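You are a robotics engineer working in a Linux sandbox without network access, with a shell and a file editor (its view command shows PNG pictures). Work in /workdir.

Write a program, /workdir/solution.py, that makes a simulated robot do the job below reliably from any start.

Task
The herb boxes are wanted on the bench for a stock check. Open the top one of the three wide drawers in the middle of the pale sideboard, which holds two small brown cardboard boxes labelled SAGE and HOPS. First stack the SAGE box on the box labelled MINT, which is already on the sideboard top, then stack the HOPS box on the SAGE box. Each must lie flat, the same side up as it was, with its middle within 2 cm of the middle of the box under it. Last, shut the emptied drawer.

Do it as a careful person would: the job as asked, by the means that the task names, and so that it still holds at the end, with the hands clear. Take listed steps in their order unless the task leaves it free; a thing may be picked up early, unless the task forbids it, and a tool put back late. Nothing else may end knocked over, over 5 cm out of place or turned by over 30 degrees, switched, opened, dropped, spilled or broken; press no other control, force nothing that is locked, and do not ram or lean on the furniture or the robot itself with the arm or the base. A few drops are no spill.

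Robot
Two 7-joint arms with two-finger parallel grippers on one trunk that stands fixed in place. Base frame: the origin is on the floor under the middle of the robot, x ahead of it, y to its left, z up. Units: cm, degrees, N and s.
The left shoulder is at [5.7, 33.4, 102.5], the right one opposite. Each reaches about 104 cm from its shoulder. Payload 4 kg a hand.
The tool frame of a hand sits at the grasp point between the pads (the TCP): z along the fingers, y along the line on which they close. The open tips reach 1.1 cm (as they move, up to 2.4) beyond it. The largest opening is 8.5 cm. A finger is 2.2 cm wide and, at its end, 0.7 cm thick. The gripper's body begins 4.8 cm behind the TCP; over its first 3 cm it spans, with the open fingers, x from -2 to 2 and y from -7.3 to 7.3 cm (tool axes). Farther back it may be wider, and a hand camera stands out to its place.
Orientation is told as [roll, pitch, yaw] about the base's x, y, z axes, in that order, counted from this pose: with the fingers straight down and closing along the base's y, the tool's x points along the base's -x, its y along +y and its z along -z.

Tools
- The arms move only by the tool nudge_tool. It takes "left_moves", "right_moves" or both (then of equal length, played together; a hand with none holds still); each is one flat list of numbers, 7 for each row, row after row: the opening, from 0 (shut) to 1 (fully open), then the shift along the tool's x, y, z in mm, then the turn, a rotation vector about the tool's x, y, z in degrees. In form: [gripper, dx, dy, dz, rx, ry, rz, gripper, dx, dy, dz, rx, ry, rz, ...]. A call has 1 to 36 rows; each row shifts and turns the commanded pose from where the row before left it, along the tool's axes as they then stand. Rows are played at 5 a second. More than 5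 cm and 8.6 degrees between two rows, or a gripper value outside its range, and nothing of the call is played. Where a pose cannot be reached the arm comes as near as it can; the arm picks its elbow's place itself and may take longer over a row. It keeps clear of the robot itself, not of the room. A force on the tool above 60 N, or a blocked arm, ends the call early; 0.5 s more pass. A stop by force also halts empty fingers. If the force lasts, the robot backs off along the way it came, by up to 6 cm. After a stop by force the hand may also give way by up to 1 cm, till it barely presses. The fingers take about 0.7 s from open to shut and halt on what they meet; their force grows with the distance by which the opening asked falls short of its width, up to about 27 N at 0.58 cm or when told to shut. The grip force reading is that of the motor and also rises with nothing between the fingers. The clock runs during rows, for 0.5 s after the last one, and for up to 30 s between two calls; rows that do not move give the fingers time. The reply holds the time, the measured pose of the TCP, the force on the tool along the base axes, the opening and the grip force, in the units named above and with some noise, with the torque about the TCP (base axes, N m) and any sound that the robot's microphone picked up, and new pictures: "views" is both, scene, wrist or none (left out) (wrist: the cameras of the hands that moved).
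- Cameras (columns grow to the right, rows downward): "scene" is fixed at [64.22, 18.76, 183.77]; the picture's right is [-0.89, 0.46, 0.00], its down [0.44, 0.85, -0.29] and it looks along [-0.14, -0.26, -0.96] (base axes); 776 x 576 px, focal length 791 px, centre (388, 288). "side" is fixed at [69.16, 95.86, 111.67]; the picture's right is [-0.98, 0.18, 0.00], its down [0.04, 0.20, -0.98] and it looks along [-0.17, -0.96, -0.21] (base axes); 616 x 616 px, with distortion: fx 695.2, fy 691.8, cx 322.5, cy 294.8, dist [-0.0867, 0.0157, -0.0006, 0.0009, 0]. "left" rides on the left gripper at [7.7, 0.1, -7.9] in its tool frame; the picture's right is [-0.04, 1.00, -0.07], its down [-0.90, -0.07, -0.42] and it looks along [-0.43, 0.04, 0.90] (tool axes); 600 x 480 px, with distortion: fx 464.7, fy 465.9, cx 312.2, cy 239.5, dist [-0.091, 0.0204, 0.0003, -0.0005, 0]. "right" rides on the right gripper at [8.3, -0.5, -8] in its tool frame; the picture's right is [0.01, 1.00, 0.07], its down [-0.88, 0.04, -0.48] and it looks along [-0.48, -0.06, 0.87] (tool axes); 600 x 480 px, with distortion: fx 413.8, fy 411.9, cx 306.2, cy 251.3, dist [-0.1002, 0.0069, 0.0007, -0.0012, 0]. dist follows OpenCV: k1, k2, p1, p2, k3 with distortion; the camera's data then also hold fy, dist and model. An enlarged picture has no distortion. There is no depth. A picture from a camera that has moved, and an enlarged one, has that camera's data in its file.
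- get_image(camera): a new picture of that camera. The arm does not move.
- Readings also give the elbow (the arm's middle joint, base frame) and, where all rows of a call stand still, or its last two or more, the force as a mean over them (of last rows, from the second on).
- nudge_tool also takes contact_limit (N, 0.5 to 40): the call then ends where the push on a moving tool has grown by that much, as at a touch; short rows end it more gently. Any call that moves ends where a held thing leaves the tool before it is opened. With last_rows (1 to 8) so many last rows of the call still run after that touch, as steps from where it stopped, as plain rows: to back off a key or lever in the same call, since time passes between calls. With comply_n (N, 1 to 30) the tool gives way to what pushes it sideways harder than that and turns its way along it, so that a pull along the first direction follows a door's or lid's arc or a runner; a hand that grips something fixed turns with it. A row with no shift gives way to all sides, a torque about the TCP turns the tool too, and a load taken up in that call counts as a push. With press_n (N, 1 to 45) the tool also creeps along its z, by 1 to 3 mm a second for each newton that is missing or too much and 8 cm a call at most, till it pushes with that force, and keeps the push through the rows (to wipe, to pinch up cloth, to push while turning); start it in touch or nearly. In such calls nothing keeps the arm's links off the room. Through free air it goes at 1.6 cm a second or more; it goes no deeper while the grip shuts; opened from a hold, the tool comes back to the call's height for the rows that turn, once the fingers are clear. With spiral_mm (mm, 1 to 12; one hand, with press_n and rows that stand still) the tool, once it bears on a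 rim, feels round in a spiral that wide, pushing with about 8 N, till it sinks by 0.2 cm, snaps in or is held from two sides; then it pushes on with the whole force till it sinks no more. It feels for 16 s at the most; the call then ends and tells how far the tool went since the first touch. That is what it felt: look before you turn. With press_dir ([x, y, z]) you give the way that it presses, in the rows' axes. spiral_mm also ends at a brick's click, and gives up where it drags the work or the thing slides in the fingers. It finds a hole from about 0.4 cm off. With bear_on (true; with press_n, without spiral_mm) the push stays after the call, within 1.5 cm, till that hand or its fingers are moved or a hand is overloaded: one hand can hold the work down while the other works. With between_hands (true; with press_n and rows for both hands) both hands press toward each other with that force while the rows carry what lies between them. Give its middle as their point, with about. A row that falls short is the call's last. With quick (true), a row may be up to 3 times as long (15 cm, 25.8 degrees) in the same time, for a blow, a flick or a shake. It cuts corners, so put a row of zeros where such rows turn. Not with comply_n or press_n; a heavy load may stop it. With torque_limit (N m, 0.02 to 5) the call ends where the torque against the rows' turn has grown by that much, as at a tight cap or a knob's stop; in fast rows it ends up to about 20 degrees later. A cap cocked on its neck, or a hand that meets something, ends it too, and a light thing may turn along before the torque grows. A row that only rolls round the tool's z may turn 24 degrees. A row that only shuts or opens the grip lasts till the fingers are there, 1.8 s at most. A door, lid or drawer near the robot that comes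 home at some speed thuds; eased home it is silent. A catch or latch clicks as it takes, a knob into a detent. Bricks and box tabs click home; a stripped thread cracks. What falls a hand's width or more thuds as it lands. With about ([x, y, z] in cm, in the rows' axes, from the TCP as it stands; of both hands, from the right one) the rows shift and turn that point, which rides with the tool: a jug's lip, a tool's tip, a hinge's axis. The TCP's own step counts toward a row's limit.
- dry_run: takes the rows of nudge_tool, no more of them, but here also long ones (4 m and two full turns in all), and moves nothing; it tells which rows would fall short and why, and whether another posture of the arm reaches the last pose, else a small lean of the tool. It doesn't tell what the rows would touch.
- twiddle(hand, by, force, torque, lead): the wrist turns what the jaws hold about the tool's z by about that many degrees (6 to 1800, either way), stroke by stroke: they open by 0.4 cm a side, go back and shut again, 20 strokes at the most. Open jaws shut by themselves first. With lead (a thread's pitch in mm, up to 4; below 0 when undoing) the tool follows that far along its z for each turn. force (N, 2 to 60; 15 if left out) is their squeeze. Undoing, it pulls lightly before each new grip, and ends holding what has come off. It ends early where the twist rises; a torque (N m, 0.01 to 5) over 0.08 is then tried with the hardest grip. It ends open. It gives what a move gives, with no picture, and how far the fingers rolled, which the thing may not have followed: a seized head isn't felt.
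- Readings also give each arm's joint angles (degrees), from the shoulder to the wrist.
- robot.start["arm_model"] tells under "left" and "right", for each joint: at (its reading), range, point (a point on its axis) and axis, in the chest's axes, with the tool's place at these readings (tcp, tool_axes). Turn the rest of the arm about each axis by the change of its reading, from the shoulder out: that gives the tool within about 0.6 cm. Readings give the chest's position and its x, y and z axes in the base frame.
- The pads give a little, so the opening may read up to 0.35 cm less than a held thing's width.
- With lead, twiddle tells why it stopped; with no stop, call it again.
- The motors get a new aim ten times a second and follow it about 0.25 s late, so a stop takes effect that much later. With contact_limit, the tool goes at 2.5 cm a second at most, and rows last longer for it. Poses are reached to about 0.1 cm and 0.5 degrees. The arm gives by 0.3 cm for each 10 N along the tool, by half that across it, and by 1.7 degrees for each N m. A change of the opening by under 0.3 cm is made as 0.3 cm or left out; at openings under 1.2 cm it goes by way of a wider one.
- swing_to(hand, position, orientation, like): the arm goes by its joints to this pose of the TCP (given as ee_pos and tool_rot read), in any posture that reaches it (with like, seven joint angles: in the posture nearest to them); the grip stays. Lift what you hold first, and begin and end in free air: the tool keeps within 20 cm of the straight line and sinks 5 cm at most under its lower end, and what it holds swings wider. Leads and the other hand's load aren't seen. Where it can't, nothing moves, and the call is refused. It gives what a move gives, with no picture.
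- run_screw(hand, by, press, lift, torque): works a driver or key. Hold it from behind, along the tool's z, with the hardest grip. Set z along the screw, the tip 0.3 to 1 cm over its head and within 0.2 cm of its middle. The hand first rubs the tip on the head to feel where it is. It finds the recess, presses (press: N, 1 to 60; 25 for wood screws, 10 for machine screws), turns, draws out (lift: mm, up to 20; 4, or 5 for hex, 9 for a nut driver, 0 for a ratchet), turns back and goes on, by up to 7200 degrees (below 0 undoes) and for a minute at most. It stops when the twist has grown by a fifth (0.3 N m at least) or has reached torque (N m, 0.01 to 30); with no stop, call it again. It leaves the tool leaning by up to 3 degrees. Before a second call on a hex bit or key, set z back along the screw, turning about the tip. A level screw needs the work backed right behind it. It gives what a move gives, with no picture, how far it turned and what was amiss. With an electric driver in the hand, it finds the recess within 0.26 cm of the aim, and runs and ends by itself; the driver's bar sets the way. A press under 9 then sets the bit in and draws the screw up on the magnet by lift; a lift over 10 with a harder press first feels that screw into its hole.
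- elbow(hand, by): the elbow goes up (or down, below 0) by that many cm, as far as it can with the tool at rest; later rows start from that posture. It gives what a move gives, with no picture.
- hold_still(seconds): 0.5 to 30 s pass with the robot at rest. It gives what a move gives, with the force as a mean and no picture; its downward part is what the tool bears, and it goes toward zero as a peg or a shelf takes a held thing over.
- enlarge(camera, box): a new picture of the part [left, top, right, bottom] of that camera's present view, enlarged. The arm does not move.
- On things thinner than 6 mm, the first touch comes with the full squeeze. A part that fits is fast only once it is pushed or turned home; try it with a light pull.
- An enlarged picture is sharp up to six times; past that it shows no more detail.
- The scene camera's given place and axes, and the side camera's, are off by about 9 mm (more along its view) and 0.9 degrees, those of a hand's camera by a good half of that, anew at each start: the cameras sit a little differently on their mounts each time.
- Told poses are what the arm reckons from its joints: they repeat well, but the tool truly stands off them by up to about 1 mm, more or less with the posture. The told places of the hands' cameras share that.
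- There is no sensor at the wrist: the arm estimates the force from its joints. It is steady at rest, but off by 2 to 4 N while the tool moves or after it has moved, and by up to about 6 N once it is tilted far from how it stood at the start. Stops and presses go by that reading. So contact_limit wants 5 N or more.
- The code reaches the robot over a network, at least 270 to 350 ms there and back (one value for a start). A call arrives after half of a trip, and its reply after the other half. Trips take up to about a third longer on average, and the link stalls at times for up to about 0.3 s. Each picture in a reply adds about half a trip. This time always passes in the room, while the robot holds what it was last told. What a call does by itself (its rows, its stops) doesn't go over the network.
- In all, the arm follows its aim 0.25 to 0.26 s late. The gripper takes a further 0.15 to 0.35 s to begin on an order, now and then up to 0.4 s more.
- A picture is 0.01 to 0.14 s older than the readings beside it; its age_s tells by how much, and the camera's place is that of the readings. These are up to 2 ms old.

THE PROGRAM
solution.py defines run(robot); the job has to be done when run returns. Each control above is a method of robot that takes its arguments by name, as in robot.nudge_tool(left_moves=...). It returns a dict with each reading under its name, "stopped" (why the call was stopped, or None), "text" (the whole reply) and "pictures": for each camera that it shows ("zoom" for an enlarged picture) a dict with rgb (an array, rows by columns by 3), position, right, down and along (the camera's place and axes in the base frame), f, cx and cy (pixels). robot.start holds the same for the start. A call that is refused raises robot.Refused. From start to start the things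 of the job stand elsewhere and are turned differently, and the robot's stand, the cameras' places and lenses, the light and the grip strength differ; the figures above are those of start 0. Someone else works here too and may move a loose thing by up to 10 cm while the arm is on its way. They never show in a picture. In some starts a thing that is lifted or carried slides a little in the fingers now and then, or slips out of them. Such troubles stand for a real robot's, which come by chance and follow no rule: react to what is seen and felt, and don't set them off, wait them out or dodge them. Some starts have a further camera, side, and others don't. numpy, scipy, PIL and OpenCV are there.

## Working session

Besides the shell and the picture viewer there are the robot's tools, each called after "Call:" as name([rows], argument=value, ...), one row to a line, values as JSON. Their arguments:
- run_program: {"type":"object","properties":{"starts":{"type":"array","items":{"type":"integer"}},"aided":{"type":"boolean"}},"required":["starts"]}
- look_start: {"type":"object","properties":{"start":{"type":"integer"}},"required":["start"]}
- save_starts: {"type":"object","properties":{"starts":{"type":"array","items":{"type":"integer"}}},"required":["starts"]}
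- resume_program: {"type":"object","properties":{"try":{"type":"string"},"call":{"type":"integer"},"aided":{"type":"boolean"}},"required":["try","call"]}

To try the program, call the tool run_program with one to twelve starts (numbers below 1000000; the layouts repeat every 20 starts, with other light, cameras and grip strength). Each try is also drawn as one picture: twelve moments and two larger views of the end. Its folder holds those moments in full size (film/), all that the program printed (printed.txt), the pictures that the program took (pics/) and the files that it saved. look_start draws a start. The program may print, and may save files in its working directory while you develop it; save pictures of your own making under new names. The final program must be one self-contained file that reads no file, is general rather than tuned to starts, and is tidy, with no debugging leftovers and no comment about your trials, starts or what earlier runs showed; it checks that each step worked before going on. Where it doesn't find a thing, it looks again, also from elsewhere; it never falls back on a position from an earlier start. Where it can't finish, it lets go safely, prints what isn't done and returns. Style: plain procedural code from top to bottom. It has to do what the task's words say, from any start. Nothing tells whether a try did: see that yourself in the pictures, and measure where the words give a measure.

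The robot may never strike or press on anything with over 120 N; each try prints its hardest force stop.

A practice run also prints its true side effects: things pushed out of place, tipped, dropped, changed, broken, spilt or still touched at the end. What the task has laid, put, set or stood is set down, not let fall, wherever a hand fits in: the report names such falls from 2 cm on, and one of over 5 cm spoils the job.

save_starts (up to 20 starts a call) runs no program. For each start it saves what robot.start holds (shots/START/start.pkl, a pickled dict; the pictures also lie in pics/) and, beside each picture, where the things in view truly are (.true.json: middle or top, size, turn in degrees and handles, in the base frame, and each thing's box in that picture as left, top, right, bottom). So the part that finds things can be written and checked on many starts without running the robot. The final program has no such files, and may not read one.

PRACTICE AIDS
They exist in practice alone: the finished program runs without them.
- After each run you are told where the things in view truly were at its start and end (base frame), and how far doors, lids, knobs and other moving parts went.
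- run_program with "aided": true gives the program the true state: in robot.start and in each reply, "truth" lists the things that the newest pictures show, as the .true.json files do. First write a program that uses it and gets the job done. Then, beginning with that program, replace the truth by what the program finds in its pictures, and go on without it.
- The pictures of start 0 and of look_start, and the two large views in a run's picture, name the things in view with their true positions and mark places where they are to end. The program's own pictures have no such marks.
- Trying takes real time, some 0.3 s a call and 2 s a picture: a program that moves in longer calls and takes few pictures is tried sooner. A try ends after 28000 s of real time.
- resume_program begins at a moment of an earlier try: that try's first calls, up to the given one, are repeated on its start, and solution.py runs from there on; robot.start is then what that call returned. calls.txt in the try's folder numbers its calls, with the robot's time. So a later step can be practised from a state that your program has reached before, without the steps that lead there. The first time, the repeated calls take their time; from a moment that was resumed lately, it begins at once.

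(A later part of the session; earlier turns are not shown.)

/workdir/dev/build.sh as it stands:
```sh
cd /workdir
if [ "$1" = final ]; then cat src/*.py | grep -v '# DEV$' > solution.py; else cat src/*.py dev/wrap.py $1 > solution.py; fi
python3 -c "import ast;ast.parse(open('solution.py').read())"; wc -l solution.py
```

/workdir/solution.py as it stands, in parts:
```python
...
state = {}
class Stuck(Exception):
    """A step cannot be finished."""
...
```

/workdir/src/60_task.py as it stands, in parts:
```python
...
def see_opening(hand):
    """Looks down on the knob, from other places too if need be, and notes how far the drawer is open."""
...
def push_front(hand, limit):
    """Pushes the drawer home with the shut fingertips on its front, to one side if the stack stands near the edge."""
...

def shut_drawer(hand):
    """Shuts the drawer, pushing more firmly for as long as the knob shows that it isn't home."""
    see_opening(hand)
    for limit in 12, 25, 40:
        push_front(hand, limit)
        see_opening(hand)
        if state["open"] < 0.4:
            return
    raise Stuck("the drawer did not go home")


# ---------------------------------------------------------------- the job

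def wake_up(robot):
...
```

```bash
cd /workdir && grep -n '# board\|# knob\|# mounts\|push_front' runs/029_start121/log.txt | cut -c1-230; echo; python3 - <<'E'
import glob,re
v=[]
for f in sorted(glob.glob('runs/*/log.txt')):
    t=open(f).read()
    if 'push_front' not in t: continue
    t=t[t.rindex('push_front'):]
    m=re.search(r'# knob (\S+) \[ *(\S+?) *\]',t)
    if m: v.append((f.split('/')[1].replace('_start','_'),round(float(m[1]),2),float(m[2])))
print(v)
E
```

```text
2:   # board [55.28, -6.22, 68.7, 0.0, 0.0, 0.66] 5.696046656549277
20:   # mounts [-0.   -0.41 -0.11  0.21  0.11 -0.09  0.16  0.22  0.28 -0.02 -0.28  0.07 -0.16] res [0.74 0.39 0.36 0.15 0.37]
26:   # board [55.1, -6.12, 70.16, 0.0, 0.0, 2.09] 5.670366441186168
37:   # knob 16.4930313588569 [16.53] [0.05 0.02] 0.7419817394262113
47:   # knob 32.36985815718288 [32.44] [0.13 0.04] 0.5443109809416725
101:   # knob 32.437929001188174 [32.49] [0.16 0.05] 0.5527667249094014
102:80 shut_drawer>push_front>grip nudge_tool left  t 226.1 [24.04, -7.23, 90.18] [-2.1, -7.6, 17.2] F [1.9, 0.1, 1.1] w 0.0 31.1 q [ 70  26  -2 103  11  50  84]   
103:81 shut_drawer>push_front>travel>swing swing_to left  t 227.8 [20.61, -7.38, 92.66] [-0.1, -7.9, 2.0] F [1.6, 1.2, 1.0] w 0.0 30.8 q [ 76  22   1 103   9  54  97] ('like', array([ 76,  23,   0, 103,  10,  54,  97]))  
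104:82 shut_drawer>push_front>glide nudge_tool left  t 230.2 [20.64, -7.37, 81.65] [-0.1, -7.9, 2.1] F [-0.9, -0.1, 1.7] w 0.0 30.6 q [ 77  33   3 110  11  35  94]   
105:83 shut_drawer>push_front>glide nudge_tool left  t 236.8 [52.23, -6.3, 80.43] [0.2, -39.6, 2.0] F [-17.0, 5.0, 9.0] w 0.0 28.7 q [ 77  52  33 100  36  16  85]   
106:84 shut_drawer>push_front>glide nudge_tool left {'contact_limit': 12} t 240.6 [54.94, -6.17, 80.38] [0.4, -39.3, 1.8] F [-1.7, 3.0, 2.0] w 0.0 28.6 q [73 52 31 97 34 16 90]  ('STOP', 'stopped in row 15 (left hand): the force o
107:85 shut_drawer>push_front>glide nudge_tool left  t 242.4 [47.97, -6.36, 80.13] [0.1, -40.1, 2.1] F [1.8, 0.1, 0.7] w 0.0 30.5 q [ 85  52  38 105  33  14  82]   
108:86 shut_drawer>push_front>grip nudge_tool left  t 244.5 [47.98, -6.39, 80.09] [0.1, -40.0, 2.0] F [1.7, 0.2, 0.9] w 8.53 0.2 q [ 85  52  37 105  33  14  82]   
112:   # knob 0.16645105405245175 [0.25] [0.07 0.02] 0.7712196179181896

[('014_40', 0.1, 0.07), ('015_41', 0.05, 0.19), ('015_43', 0.0, -0.23), ('015_48', 0.0, -0.09), ('015_49', 0.0, 0.1), ('015_56', 0.14, 0.28), ('016_42', 0.04, 0.11), ('016_45', 0.32, 0.23), ('016_46', 0.19, 0.3), ('016_50', 0.26, 0.15), ('016_51', 0.0, 0.1), ('018_57', 0.0, -0.01), ('021_112', 0.0, -0.47), ('021_114', 0.02, 0.1), ('021_117', 0.0, 0.02), ('021_118', 0.0, -0.05), ('029_121', 0.17, 0.25)]
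```

```bash
cd /workdir && python3 - <<'E'
p='src/60_task.py'; s=open(p).read()
a=s.index('def shut_drawer'); b=s.index('# ---------------------------------------------------------------- the job')
s=s[:a]+'''def shut_drawer(hand):
    """Shuts the drawer, pushing more firmly till the knob is seen at home, or about there and going no further."""
    see_opening(hand)
    for limit in 12, 25, 40:
        before = state["open"]
        push_front(hand, limit)
        see_opening(hand)
        if state["open"] < 0.4 or before - 0.15 < state["open"] < 0.9:
            return
    raise Stuck("the drawer did not go home")


'''+s[b:]
open(p,'w').write(s)
E
bash dev/build.sh final; awk 'length>120' solution.py; grep -n 'dbg\|DEV' solution.py; cp solution.py dev/final_v3.py
```

```text
1562 solution.py
```

Call:
run_program(starts=[130,131,132,133,134,135,136,137,138,139])

```text
start 130: the program ran to its end; ended at 281 s after 108 calls; force stops 0; side effects: none; picture: runs/030_start130/film.png
truly, at the start (base frame, cm): top sideboard drawer middle [68.9, 0.8, 68.0], slid to 5.0 (shut 0.0, open 34.8); dried herb box middle [74.9, 9.9, 63.8], turned -165.0 degrees; dried herb box middle [67.7, 1.2, 88.3], turned 58.0 degrees; dried herb box middle [72.8, -9.9, 63.8], turned -82.0 degrees; left hot plate heat dial middle [62.4, -21.3, 90.6], turned to 210.0 degrees (shut 210.0, open 0.0)
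truly, at the end (base frame, cm): top sideboard drawer middle [73.8, 0.4, 68.0], slid to -0.0 (shut 0.0, open 34.8); dried herb box middle [67.5, 1.3, 92.3], turned -121.0 degrees; dried herb box middle [67.7, 1.2, 88.3], turned 58.0 degrees; dried herb box middle [67.8, 1.6, 96.3], turned 28.0 degrees; left hot plate heat dial middle [62.4, -21.3, 90.6], turned to 210.0 degrees (shut 210.0, open 0.0)
truly, parts that move: top sideboard drawer slides from 0 (shut) to 348 (open) mm: 50 at the start, -0 to 334.3 on the way, -0 at the end; left hot plate heat dial turns from 210 (shut) to 0 (open) degrees: 210 at the start, 210 to 210 on the way, 210 at the end; corks drawer slides from 0 (shut) to 125 (open) mm: 0 at the start, 0 to 0 on the way, 0 at the end; vials drawer slides from 0 (shut) to 125 (open) mm: 0 at the start, 0 to 0 on the way, 0 at the end; caps drawer slides from 0 (shut) to 125 (open) mm: 0 at the start, 0 to 0 on the way, 0 at the end; droppers drawer slides from 0 (shut) to 125 (open) mm: 0 at the start, 0 to 0 on the way, 0 at the end; mint drawer slides from 0 (shut) to 125 (open) mm: 0 at the start, 0 to 0 on the way, 0 at the end; right hot plate heat dial turns from 210 (shut) to 0 (open) degrees: 210 at the start, 210 to 210 on the way, 210 at the end
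Done: SAGE is on MINT, HOPS is on SAGE and the drawer is shut.

start 131: the program ran to its end; ended at 390 s after 131 calls; force stops 0; side effects: none; picture: runs/030_start131/film.png
truly, at the start (base frame, cm): top sideboard drawer middle [76.3, -0.3, 67.5], slid to 0.0 (shut 0.0, open 34.8); dried herb box middle [71.5, 8.7, 87.8], turned -180.0 degrees; left hot plate heat dial middle [64.6, -21.8, 90.1], turned to 210.0 degrees (shut 210.0, open 0.0); right hot plate heat dial middle [62.4, -44.7, 90.1], turned to 210.0 degrees (shut 210.0, open 0.0); hot plate middle [77.6, -34.6, 90.0], turned -95.0 degrees
truly, at the end (base frame, cm): top sideboard drawer middle [76.3, -0.3, 67.5], slid to -0.0 (shut 0.0, open 34.8); dried herb box middle [71.4, 8.8, 91.8], turned 180.0 degrees; dried herb box middle [71.5, 8.7, 87.8], turned -180.0 degrees; dried herb box middle [71.3, 8.9, 95.8], turned 180.0 degrees; left hot plate heat dial middle [64.6, -21.8, 90.1], turned to 210.0 degrees (shut 210.0, open 0.0)
truly, parts that move: top sideboard drawer slides from 0 (shut) to 348 (open) mm: 0 at the start, 0 to 331.9 on the way, -0 at the end; left hot plate heat dial turns from 210 (shut) to 0 (open) degrees: 210 at the start, 210 to 210 on the way, 210 at the end; right hot plate heat dial turns from 210 (shut) to 0 (open) degrees: 210 at the start, 210 to 210 on the way, 210 at the end; corks drawer slides from 0 (shut) to 125 (open) mm: 0 at the start, 0 to 0 on the way, 0 at the end; caps drawer slides from 0 (shut) to 125 (open) mm: 0 at the start, 0 to 0 on the way, 0 at the end; vials drawer slides from 0 (shut) to 125 (open) mm: 0 at the start, 0 to 0 on the way, 0 at the end; mint drawer slides from 0 (shut) to 125 (open)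 mm: 0 at the start, 0 to 0 on the way, 0 at the end; middle sideboard drawer slides from 0 (shut) to 348 (open) mm: 0 at the start, 0 to 0 on the way, 0 at the end
Done: SAGE is on MINT, HOPS is on SAGE and the drawer is shut.

start 132: the program ran to its end; ended at 269 s after 92 calls; force stops 0; side effects: none; picture: runs/030_start132/film.png
truly, at the start (base frame, cm): top sideboard drawer middle [75.7, 0.2, 68.5], slid to 6.41 (shut 0.0, open 34.8); dried herb box middle [83.2, 8.1, 64.4], turned 152.0 degrees; dried herb box middle [77.9, 1.1, 88.8], turned -4.0 degrees; dried herb box middle [87.3, -7.9, 64.4], turned 135.0 degrees; left hot plate heat dial middle [72.8, -22.3, 91.1], turned to 210.0 degrees (shut 210.0, open 0.0)
truly, at the end (base frame, cm): top sideboard drawer middle [82.1, 0.3, 68.5], slid to -0.0 (shut 0.0, open 34.8); dried herb box middle [77.9, 1.0, 92.8], turned 41.0 degrees; dried herb box middle [78.0, 1.1, 88.8], turned -4.0 degrees; dried herb box middle [77.6, 0.8, 96.8], turned 176.0 degrees; right hot plate heat dial middle [73.2, -45.3, 91.1], turned to 210.0 degrees (shut 210.0, open 0.0); left hot plate heat dial middle [72.8, -22.3, 91.1], turned to 210.0 degrees (shut 210.0, open 0.0)
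truly, parts that move: top sideboard drawer slides from 0 (shut) to 348 (open) mm: 64.1 at the start, -0 to 329.2 on the way, -0 at the end; left hot plate heat dial turns from 210 (shut) to 0 (open) degrees: 210 at the start, 210 to 210 on the way, 210 at the end; right hot plate heat dial turns from 210 (shut) to 0 (open) degrees: 210 at the start, 210 to 210 on the way, 210 at the end; corks drawer slides from 0 (shut) to 125 (open) mm: 0 at the start, 0 to 0 on the way, 0 at the end; vials drawer slides from 0 (shut) to 125 (open) mm: 0 at the start, 0 to 0 on the way, 0 at the end; caps drawer slides from 0 (shut) to 125 (open) mm: 0 at the start, 0 to 0 on the way, 0 at the end; droppers drawer slides from 0 (shut) to 125 (open) mm: 0 at the start, 0 to 0 on the way, 0 at the end; mint drawer slides from 0 (shut) to 125 (open) mm: 0 at the start, 0 to 0 on the way, 0 at the end
Done: SAGE is on MINT, HOPS is on SAGE and the drawer is shut.

start 133: the program ran to its end; ended at 409 s after 135 calls; force stops 0; side effects: none; picture: runs/030_start133/film.png
truly, at the start (base frame, cm): top sideboard drawer middle [76.6, 1.6, 67.7], slid to 6.79 (shut 0.0, open 34.8); dried herb box middle [92.2, 8.3, 63.5], turned -87.0 degrees; dried herb box middle [75.2, 5.1, 88.0], turned 19.0 degrees; dried herb box middle [73.5, 3.7, 63.5], turned -43.0 degrees; left hot plate heat dial middle [75.2, -21.1, 90.3], turned to 210.0 degrees (shut 210.0, open 0.0)
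truly, at the end (base frame, cm): top sideboard drawer middle [83.4, 2.0, 67.7], slid to -0.0 (shut 0.0, open 34.8); dried herb box middle [75.2, 5.0, 92.0], turned 20.0 degrees; dried herb box middle [75.2, 5.1, 88.0], turned 19.0 degrees; dried herb box middle [75.1, 4.9, 96.0], turned -11.0 degrees; right hot plate heat dial middle [76.5, -44.0, 90.3], turned to 210.0 degrees (shut 210.0, open 0.0); left hot plate heat dial middle [75.2, -21.1, 90.3], turned to 210.0 degrees (shut 210.0, open 0.0); hot plate middle [89.9, -31.7, 90.2], turned -87.0 degrees
truly, parts that move: top sideboard drawer slides from 0 (shut) to 348 (open) mm: 67.9 at the start, -0 to 334.3 on the way, -0 at the end; left hot plate heat dial turns from 210 (shut) to 0 (open) degrees: 210 at the start, 210 to 210 on the way, 210 at the end; right hot plate heat dial turns from 210 (shut) to 0 (open) degrees: 210 at the start, 210 to 210 on the way, 210 at the end; corks drawer slides from 0 (shut) to 125 (open) mm: 0 at the start, 0 to 0 on the way, 0 at the end; vials drawer slides from 0 (shut) to 125 (open) mm: 0 at the start, 0 to 0 on the way, 0 at the end; caps drawer slides from 0 (shut) to 125 (open) mm: 0 at the start, 0 to 0 on the way, 0 at the end; middle sideboard drawer slides from 0 (shut) to 348 (open) mm: 0 at the start, 0 to 0 on the way, 0 at the end; left sideboard door turns from 0 (shut) to 108 (open) degrees: 0 at the start, 0 to 0 on the way, 0 at the end
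Done: SAGE is on MINT, HOPS is on SAGE and the drawer is shut.

start 134: the program ran to its end; ended at 303 s after 99 calls; force stops 0; side effects: none; picture: runs/030_start134/film.png
truly, at the start (base frame, cm): top sideboard drawer middle [78.4, -5.6, 68.4], slid to 6.35 (shut 0.0, open 34.8); dried herb box middle [75.5, 6.6, 64.3], turned -177.0 degrees; dried herb box middle [71.7, -3.5, 88.7], turned -72.0 degrees; left hot plate heat dial middle [72.7, -27.6, 91.1], turned to 210.0 degrees (shut 210.0, open 0.0)
truly, at the end (base frame, cm): top sideboard drawer middle [84.7, -6.3, 68.4], slid to -0.0 (shut 0.0, open 34.8); dried herb box middle [71.6, -3.3, 92.7], turned 108.0 degrees; dried herb box middle [71.7, -3.4, 88.7], turned -72.0 degrees; dried herb box middle [71.4, -3.0, 96.7], turned 138.0 degrees; left hot plate heat dial middle [72.7, -27.6, 91.1], turned to 210.0 degrees (shut 210.0, open 0.0)
truly, parts that move: top sideboard drawer slides from 0 (shut) to 348 (open) mm: 63.5 at the start, -0 to 332.1 on the way, -0 at the end; left hot plate heat dial turns from 210 (shut) to 0 (open) degrees: 210 at the start, 210 to 210 on the way, 210 at the end; corks drawer slides from 0 (shut) to 125 (open) mm: 0 at the start, 0 to 0 on the way, 0 at the end; caps drawer slides from 0 (shut) to 125 (open) mm: 0 at the start, 0 to 0 on the way, 0 at the end; middle sideboard drawer slides from 0 (shut) to 348 (open) mm: 0 at the start, 0 to 0 on the way, 0 at the end; left sideboard door turns from 0 (shut) to 108 (open) degrees: 0 at the start, 0 to 0 on the way, 0 at the end; right sideboard door turns from 0 (shut) to 108 (open) degrees: 0 at the start, 0 to 0 on the way, 0 at the end
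Done: SAGE is on MINT, HOPS is on SAGE and the drawer is shut.

start 135: the program ran to its end; ended at 323 s after 110 calls; force stops 0; side effects: none; picture: runs/030_start135/film.png
truly, at the start (base frame, cm): top sideboard drawer middle [77.4, -2.3, 66.8], slid to 5.13 (shut 0.0, open 34.8); dried herb box middle [73.2, -6.7, 87.1], turned -21.0 degrees; dried herb box middle [84.1, -9.6, 62.6], turned -159.0 degrees; left hot plate heat dial middle [71.8, -24.5, 89.4], turned to 210.0 degrees (shut 210.0, open 0.0); right hot plate heat dial middle [70.6, -47.5, 89.4], turned to 210.0 degrees (shut 210.0, open 0.0); hot plate middle [85.3, -36.7, 89.3], turned -93.0 degrees
truly, at the end (base frame, cm): top sideboard drawer middle [82.5, -2.5, 66.8], slid to -0.0 (shut 0.0, open 34.8); dried herb box middle [73.2, -6.7, 91.1], turned 158.0 degrees; dried herb box middle [73.2, -6.7, 87.1], turned -21.0 degrees; dried herb box middle [73.0, -6.8, 95.1], turned -22.0 degrees; left hot plate heat dial middle [71.8, -24.5, 89.4], turned to 210.0 degrees (shut 210.0, open 0.0)
truly, parts that move: top sideboard drawer slides from 0 (shut) to 348 (open) mm: 51.3 at the start, -0 to 335.2 on the way, -0 at the end; left hot plate heat dial turns from 210 (shut) to 0 (open) degrees: 210 at the start, 210 to 210 on the way, 210 at the end; right hot plate heat dial turns from 210 (shut) to 0 (open) degrees: 210 at the start, 210 to 210 on the way, 210 at the end; corks drawer slides from 0 (shut) to 125 (open) mm: 0 at the start, 0 to 0 on the way, 0 at the end; vials drawer slides from 0 (shut) to 125 (open) mm: 0 at the start, 0 to 0 on the way, 0 at the end; caps drawer slides from 0 (shut) to 125 (open) mm: 0 at the start, 0 to 0 on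 the way, 0 at the end; mint drawer slides from 0 (shut) to 125 (open) mm: 0 at the start, 0 to 0 on the way, 0 at the end; middle sideboard drawer slides from 0 (shut) to 348 (open) mm: 0 at the start, 0 to 0 on the way, 0 at the end
Done: SAGE is on MINT, HOPS is on SAGE and the drawer is shut.

start 136: the program ran to its end; ended at 272 s after 90 calls; force stops 0; side effects: none; picture: runs/030_start136/film.png
truly, at the start (base frame, cm): top sideboard drawer middle [78.6, -4.6, 66.7], slid to 0.0 (shut 0.0, open 34.8); dried herb box middle [66.9, -7.5, 87.0], turned -37.0 degrees; left hot plate heat dial middle [70.7, -27.7, 89.4], turned to 210.0 degrees (shut 210.0, open 0.0)
truly, at the end (base frame, cm): top sideboard drawer middle [78.6, -4.6, 66.7], slid to -0.0 (shut 0.0, open 34.8); dried herb box middle [66.7, -7.6, 91.0], turned -67.0 degrees; dried herb box middle [66.9, -7.5, 87.0], turned -37.0 degrees; dried herb box middle [66.6, -7.8, 95.0], turned -67.0 degrees; right hot plate heat dial middle [72.4, -50.7, 89.4], turned to 210.0 degrees (shut 210.0, open 0.0); left hot plate heat dial middle [70.7, -27.7, 89.4], turned to 210.0 degrees (shut 210.0, open 0.0); hot plate middle [85.7, -38.1, 89.3], turned -86.0 degrees
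truly, parts that move: top sideboard drawer slides from 0 (shut) to 348 (open) mm: 0 at the start, 0 to 338.2 on the way, -0 at the end; left hot plate heat dial turns from 210 (shut) to 0 (open) degrees: 210 at the start, 210 to 210 on the way, 210 at the end; right hot plate heat dial turns from 210 (shut) to 0 (open) degrees: 210 at the start, 210 to 210 on the way, 210 at the end; corks drawer slides from 0 (shut) to 125 (open) mm: 0 at the start, 0 to 0 on the way, 0 at the end; vials drawer slides from 0 (shut) to 125 (open) mm: 0 at the start, 0 to 0 on the way, 0 at the end; caps drawer slides from 0 (shut) to 125 (open) mm: 0 at the start, 0 to 0 on the way, 0 at the end; mint drawer slides from 0 (shut) to 125 (open) mm: 0 at the start, 0 to 0 on the way, 0 at the end; middle sideboard drawer slides from 0 (shut) to 348 (open) mm: 0 at the start, 0 to 0 on the way, 0 at the end
Done: SAGE is on MINT, HOPS is on SAGE and the drawer is shut.

start 137: the program ran to its end; ended at 258 s after 94 calls; force stops 0; side effects: none; picture: runs/030_start137/film.png
truly, at the start (base frame, cm): top sideboard drawer middle [82.6, -13.5, 68.0], slid to 2.59 (shut 0.0, open 34.8); dried herb box middle [76.1, -16.7, 88.3], turned -163.0 degrees; dried herb box middle [77.6, -21.0, 63.9], turned -4.0 degrees; left hot plate heat dial middle [72.9, -34.9, 90.6], turned to 210.0 degrees (shut 210.0, open 0.0); right hot plate heat dial middle [70.1, -57.8, 90.6], turned to 210.0 degrees (shut 210.0, open 0.0)
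truly, at the end (base frame, cm): top sideboard drawer middle [85.2, -13.8, 68.0], slid to -0.0 (shut 0.0, open 34.8); dried herb box middle [75.9, -16.6, 92.3], turned 16.0 degrees; dried herb box middle [76.1, -16.7, 88.3], turned -163.0 degrees; dried herb box middle [75.8, -16.5, 96.3], turned -164.0 degrees; left hot plate heat dial middle [72.9, -34.9, 90.6], turned to 210.0 degrees (shut 210.0, open 0.0)
truly, parts that move: top sideboard drawer slides from 0 (shut) to 348 (open) mm: 25.9 at the start, -0 to 334.8 on the way, -0 at the end; left hot plate heat dial turns from 210 (shut) to 0 (open) degrees: 210 at the start, 210 to 210 on the way, 210 at the end; right hot plate heat dial turns from 210 (shut) to 0 (open) degrees: 210 at the start, 210 to 210 on the way, 210 at the end; corks drawer slides from 0 (shut) to 125 (open) mm: 0 at the start, 0 to 0 on the way, 0 at the end; middle sideboard drawer slides from 0 (shut) to 348 (open) mm: 0 at the start, 0 to 0 on the way, 0 at the end; left sideboard door turns from 0 (shut) to 108 (open) degrees: 0 at the start, 0 to 0 on the way, 0 at the end; right sideboard door turns from 0 (shut) to 108 (open) degrees: 0 at the start, 0 to 0 on the way, 0 at the end
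Done: SAGE is on MINT, HOPS is on SAGE and the drawer is shut.

start 138: the program ran to its end; ended at 383 s after 126 calls; force stops 0; side effects: none; picture: runs/030_start138/film.png
truly, at the start (base frame, cm): top sideboard drawer middle [89.9, -0.1, 67.3], slid to 0.0 (shut 0.0, open 34.8); dried herb box middle [95.1, -4.5, 87.6], turned 168.0 degrees; left hot plate heat dial middle [80.4, -22.6, 89.9], turned to 210.0 degrees (shut 210.0, open 0.0)
truly, at the end (base frame, cm): top sideboard drawer middle [89.9, -0.1, 67.3], slid to -0.0 (shut 0.0, open 34.8); dried herb box middle [95.0, -4.3, 91.6], turned 19.0 degrees; dried herb box middle [95.2, -4.4, 87.6], turned 168.0 degrees; dried herb box middle [94.8, -4.1, 95.6], turned 4.0 degrees; left hot plate heat dial middle [80.4, -22.6, 89.9], turned to 210.0 degrees (shut 210.0, open 0.0)
truly, parts that move: top sideboard drawer slides from 0 (shut) to 348 (open) mm: 0 at the start, 0 to 334.5 on the way, -0 at the end; left hot plate heat dial turns from 210 (shut) to 0 (open) degrees: 210 at the start, 210 to 210 on the way, 210 at the end; corks drawer slides from 0 (shut) to 125 (open) mm: 0 at the start, 0 to 0 on the way, 0 at the end; vials drawer slides from 0 (shut) to 125 (open) mm: 0 at the start, 0 to 0 on the way, 0 at the end; caps drawer slides from 0 (shut) to 125 (open) mm: 0 at the start, 0 to 0 on the way, 0 at the end; mint drawer slides from 0 (shut) to 125 (open) mm: 0 at the start, 0 to 0 on the way, 0 at the end; right hot plate heat dial turns from 210 (shut) to 0 (open) degrees: 210 at the start, 210 to 210 on the way, 210 at the end; middle sideboard drawer slides from 0 (shut) to 348 (open) mm: 0 at the start, 0 to 0 on the way, 0 at the end
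Done: SAGE is on MINT, HOPS is on SAGE and the drawer is shut.

start 139: the program ran to its end; ended at 294 s after 102 calls; force stops 0; side effects: none; picture: runs/030_start139/film.png
truly, at the start (base frame, cm): top sideboard drawer middle [83.1, -7.2, 67.9], slid to 0.0 (shut 0.0, open 34.8); dried herb box middle [78.5, -3.4, 88.2], turned -143.0 degrees; left hot plate heat dial middle [74.3, -30.0, 90.5], turned to 210.0 degrees (shut 210.0, open 0.0)
truly, at the end (base frame, cm): top sideboard drawer middle [83.1, -7.2, 67.9], slid to -0.0 (shut 0.0, open 34.8); dried herb box middle [78.3, -3.5, 92.2], turned 81.0 degrees; dried herb box middle [78.4, -3.4, 88.2], turned -143.0 degrees; dried herb box middle [78.3, -3.4, 96.2], turned -99.0 degrees; left hot plate heat dial middle [74.3, -30.0, 90.5], turned to 210.0 degrees (shut 210.0, open 0.0)
truly, parts that move: top sideboard drawer slides from 0 (shut) to 348 (open) mm: 0 at the start, 0 to 334.8 on the way, -0 at the end; left hot plate heat dial turns from 210 (shut) to 0 (open) degrees: 210 at the start, 210 to 210 on the way, 210 at the end; corks drawer slides from 0 (shut) to 125 (open) mm: 0 at the start, 0 to 0 on the way, 0 at the end; vials drawer slides from 0 (shut) to 125 (open) mm: 0 at the start, 0 to 0 on the way, 0 at the end; caps drawer slides from 0 (shut) to 125 (open) mm: 0 at the start, 0 to 0 on the way, 0 at the end; mint drawer slides from 0 (shut) to 125 (open) mm: 0 at the start, 0 to 0 on the way, 0 at the end; middle sideboard drawer slides from 0 (shut) to 348 (open) mm: 0 at the start, 0 to 0 on the way, 0 at the end; left sideboard door turns from 0 (shut) to 108 (open) degrees: 0 at the start, 0 to 0 on the way, 0 at the end
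Done: SAGE is on MINT, HOPS is on SAGE and the drawer is shut.
```

```bash
cd /workdir && python3 - <<'E'
import cv2,numpy as np,glob
ims=[]
for s in range(130,140):
    f=sorted(glob.glob(f'runs/030_start{s}/pics/*_zoom.png'))[-1]
    im=cv2.resize(cv2.imread(f),(260,260)); cv2.putText(im,str(s),(5,22),0,0.8,(0,255,255),2); ims.append(im)
cv2.imwrite('/tmp/ends.png',np.vstack([np.hstack(ims[:5]),np.hstack(ims[5:])]))
for s in range(130,140):
    fs=sorted(glob.glob(f'runs/030_start{s}/pics/*.png'))
    fs=[f for f in fs if not f.split('/')[-1].startswith('000')][8:]
    print(s,len(fs),' '.join(f.split('/')[-1][:5] for f in fs))
    t=[]
    for f in fs:
        im=cv2.resize(cv2.imread(f),(230,184)); cv2.putText(im,f.split('/')[-1][:-4],(3,15),0,0.5,(0,255,255),1); t.append(im)
    while len(t)%6: t.append(np.zeros_like(t[0]))
    cv2.imwrite(f'/tmp/seq{s}.png',np.vstack([np.hstack(t[i:i+6]) for i in range(0,len(t),6)]))
E
```

```text
130 18 035_r 048_r 050_r 051_z 056_r 068_r 069_z 075_r 085_z 095_r 096_z 101_r 111_z 120_r 121_z 124_r 135_r 136_z
131 23 036_r 049_r 051_r 052_z 057_r 074_r 075_z 081_r 087_r 088_z 099_r 100_z 105_r 114_z 122_r 123_z 128_r 138_z 147_r 148_z 150_r 162_r 163_z
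132 15 035_l 047_l 050_l 051_z 056_l 066_z 075_l 076_z 081_l 091_z 101_l 102_z 105_l 116_l 117_z
133 26 026_l 029_l 042_l 054_l 057_l 058_z 062_l 075_l 076_z 081_l 087_l 088_z 093_l 102_z 111_l 112_z 118_l 129_l 130_z 135_l 144_z 153_l 154_z 156_l 167_l 168_z
134 18 025_r 028_r 041_r 053_r 056_r 057_z 061_r 071_z 080_r 081_z 086_r 096_z 098_z 109_r 110_z 113_r 124_r 125_z
135 20 035_r 047_r 050_r 051_z 063_r 064_z 070_r 075_r 076_z 082_r 091_z 101_r 102_z 106_r 115_z 123_r 124_z 127_r 139_r 140_z
136 15 035_l 048_l 050_l 051_z 056_l 066_z 074_l 075_z 080_l 090_z 099_l 100_z 103_l 113_l 114_z
137 15 036_r 048_r 051_r 052_z 058_r 068_z 078_r 079_z 084_r 094_z 103_r 104_z 107_r 118_r 120_z
138 22 025_r 028_r 041_r 044_r 045_z 050_r 069_r 070_z 075_r 084_z 094_r 095_z 100_r 117_r 118_z 123_r 132_z 140_r 141_z 143_r 155_r 156_z
139 18 035_r 047_r 050_r 051_z 056_r 066_z 075_r 076_z 080_r 091_r 092_z 096_r 105_z 113_r 114_z 117_r 128_r 129_z
```

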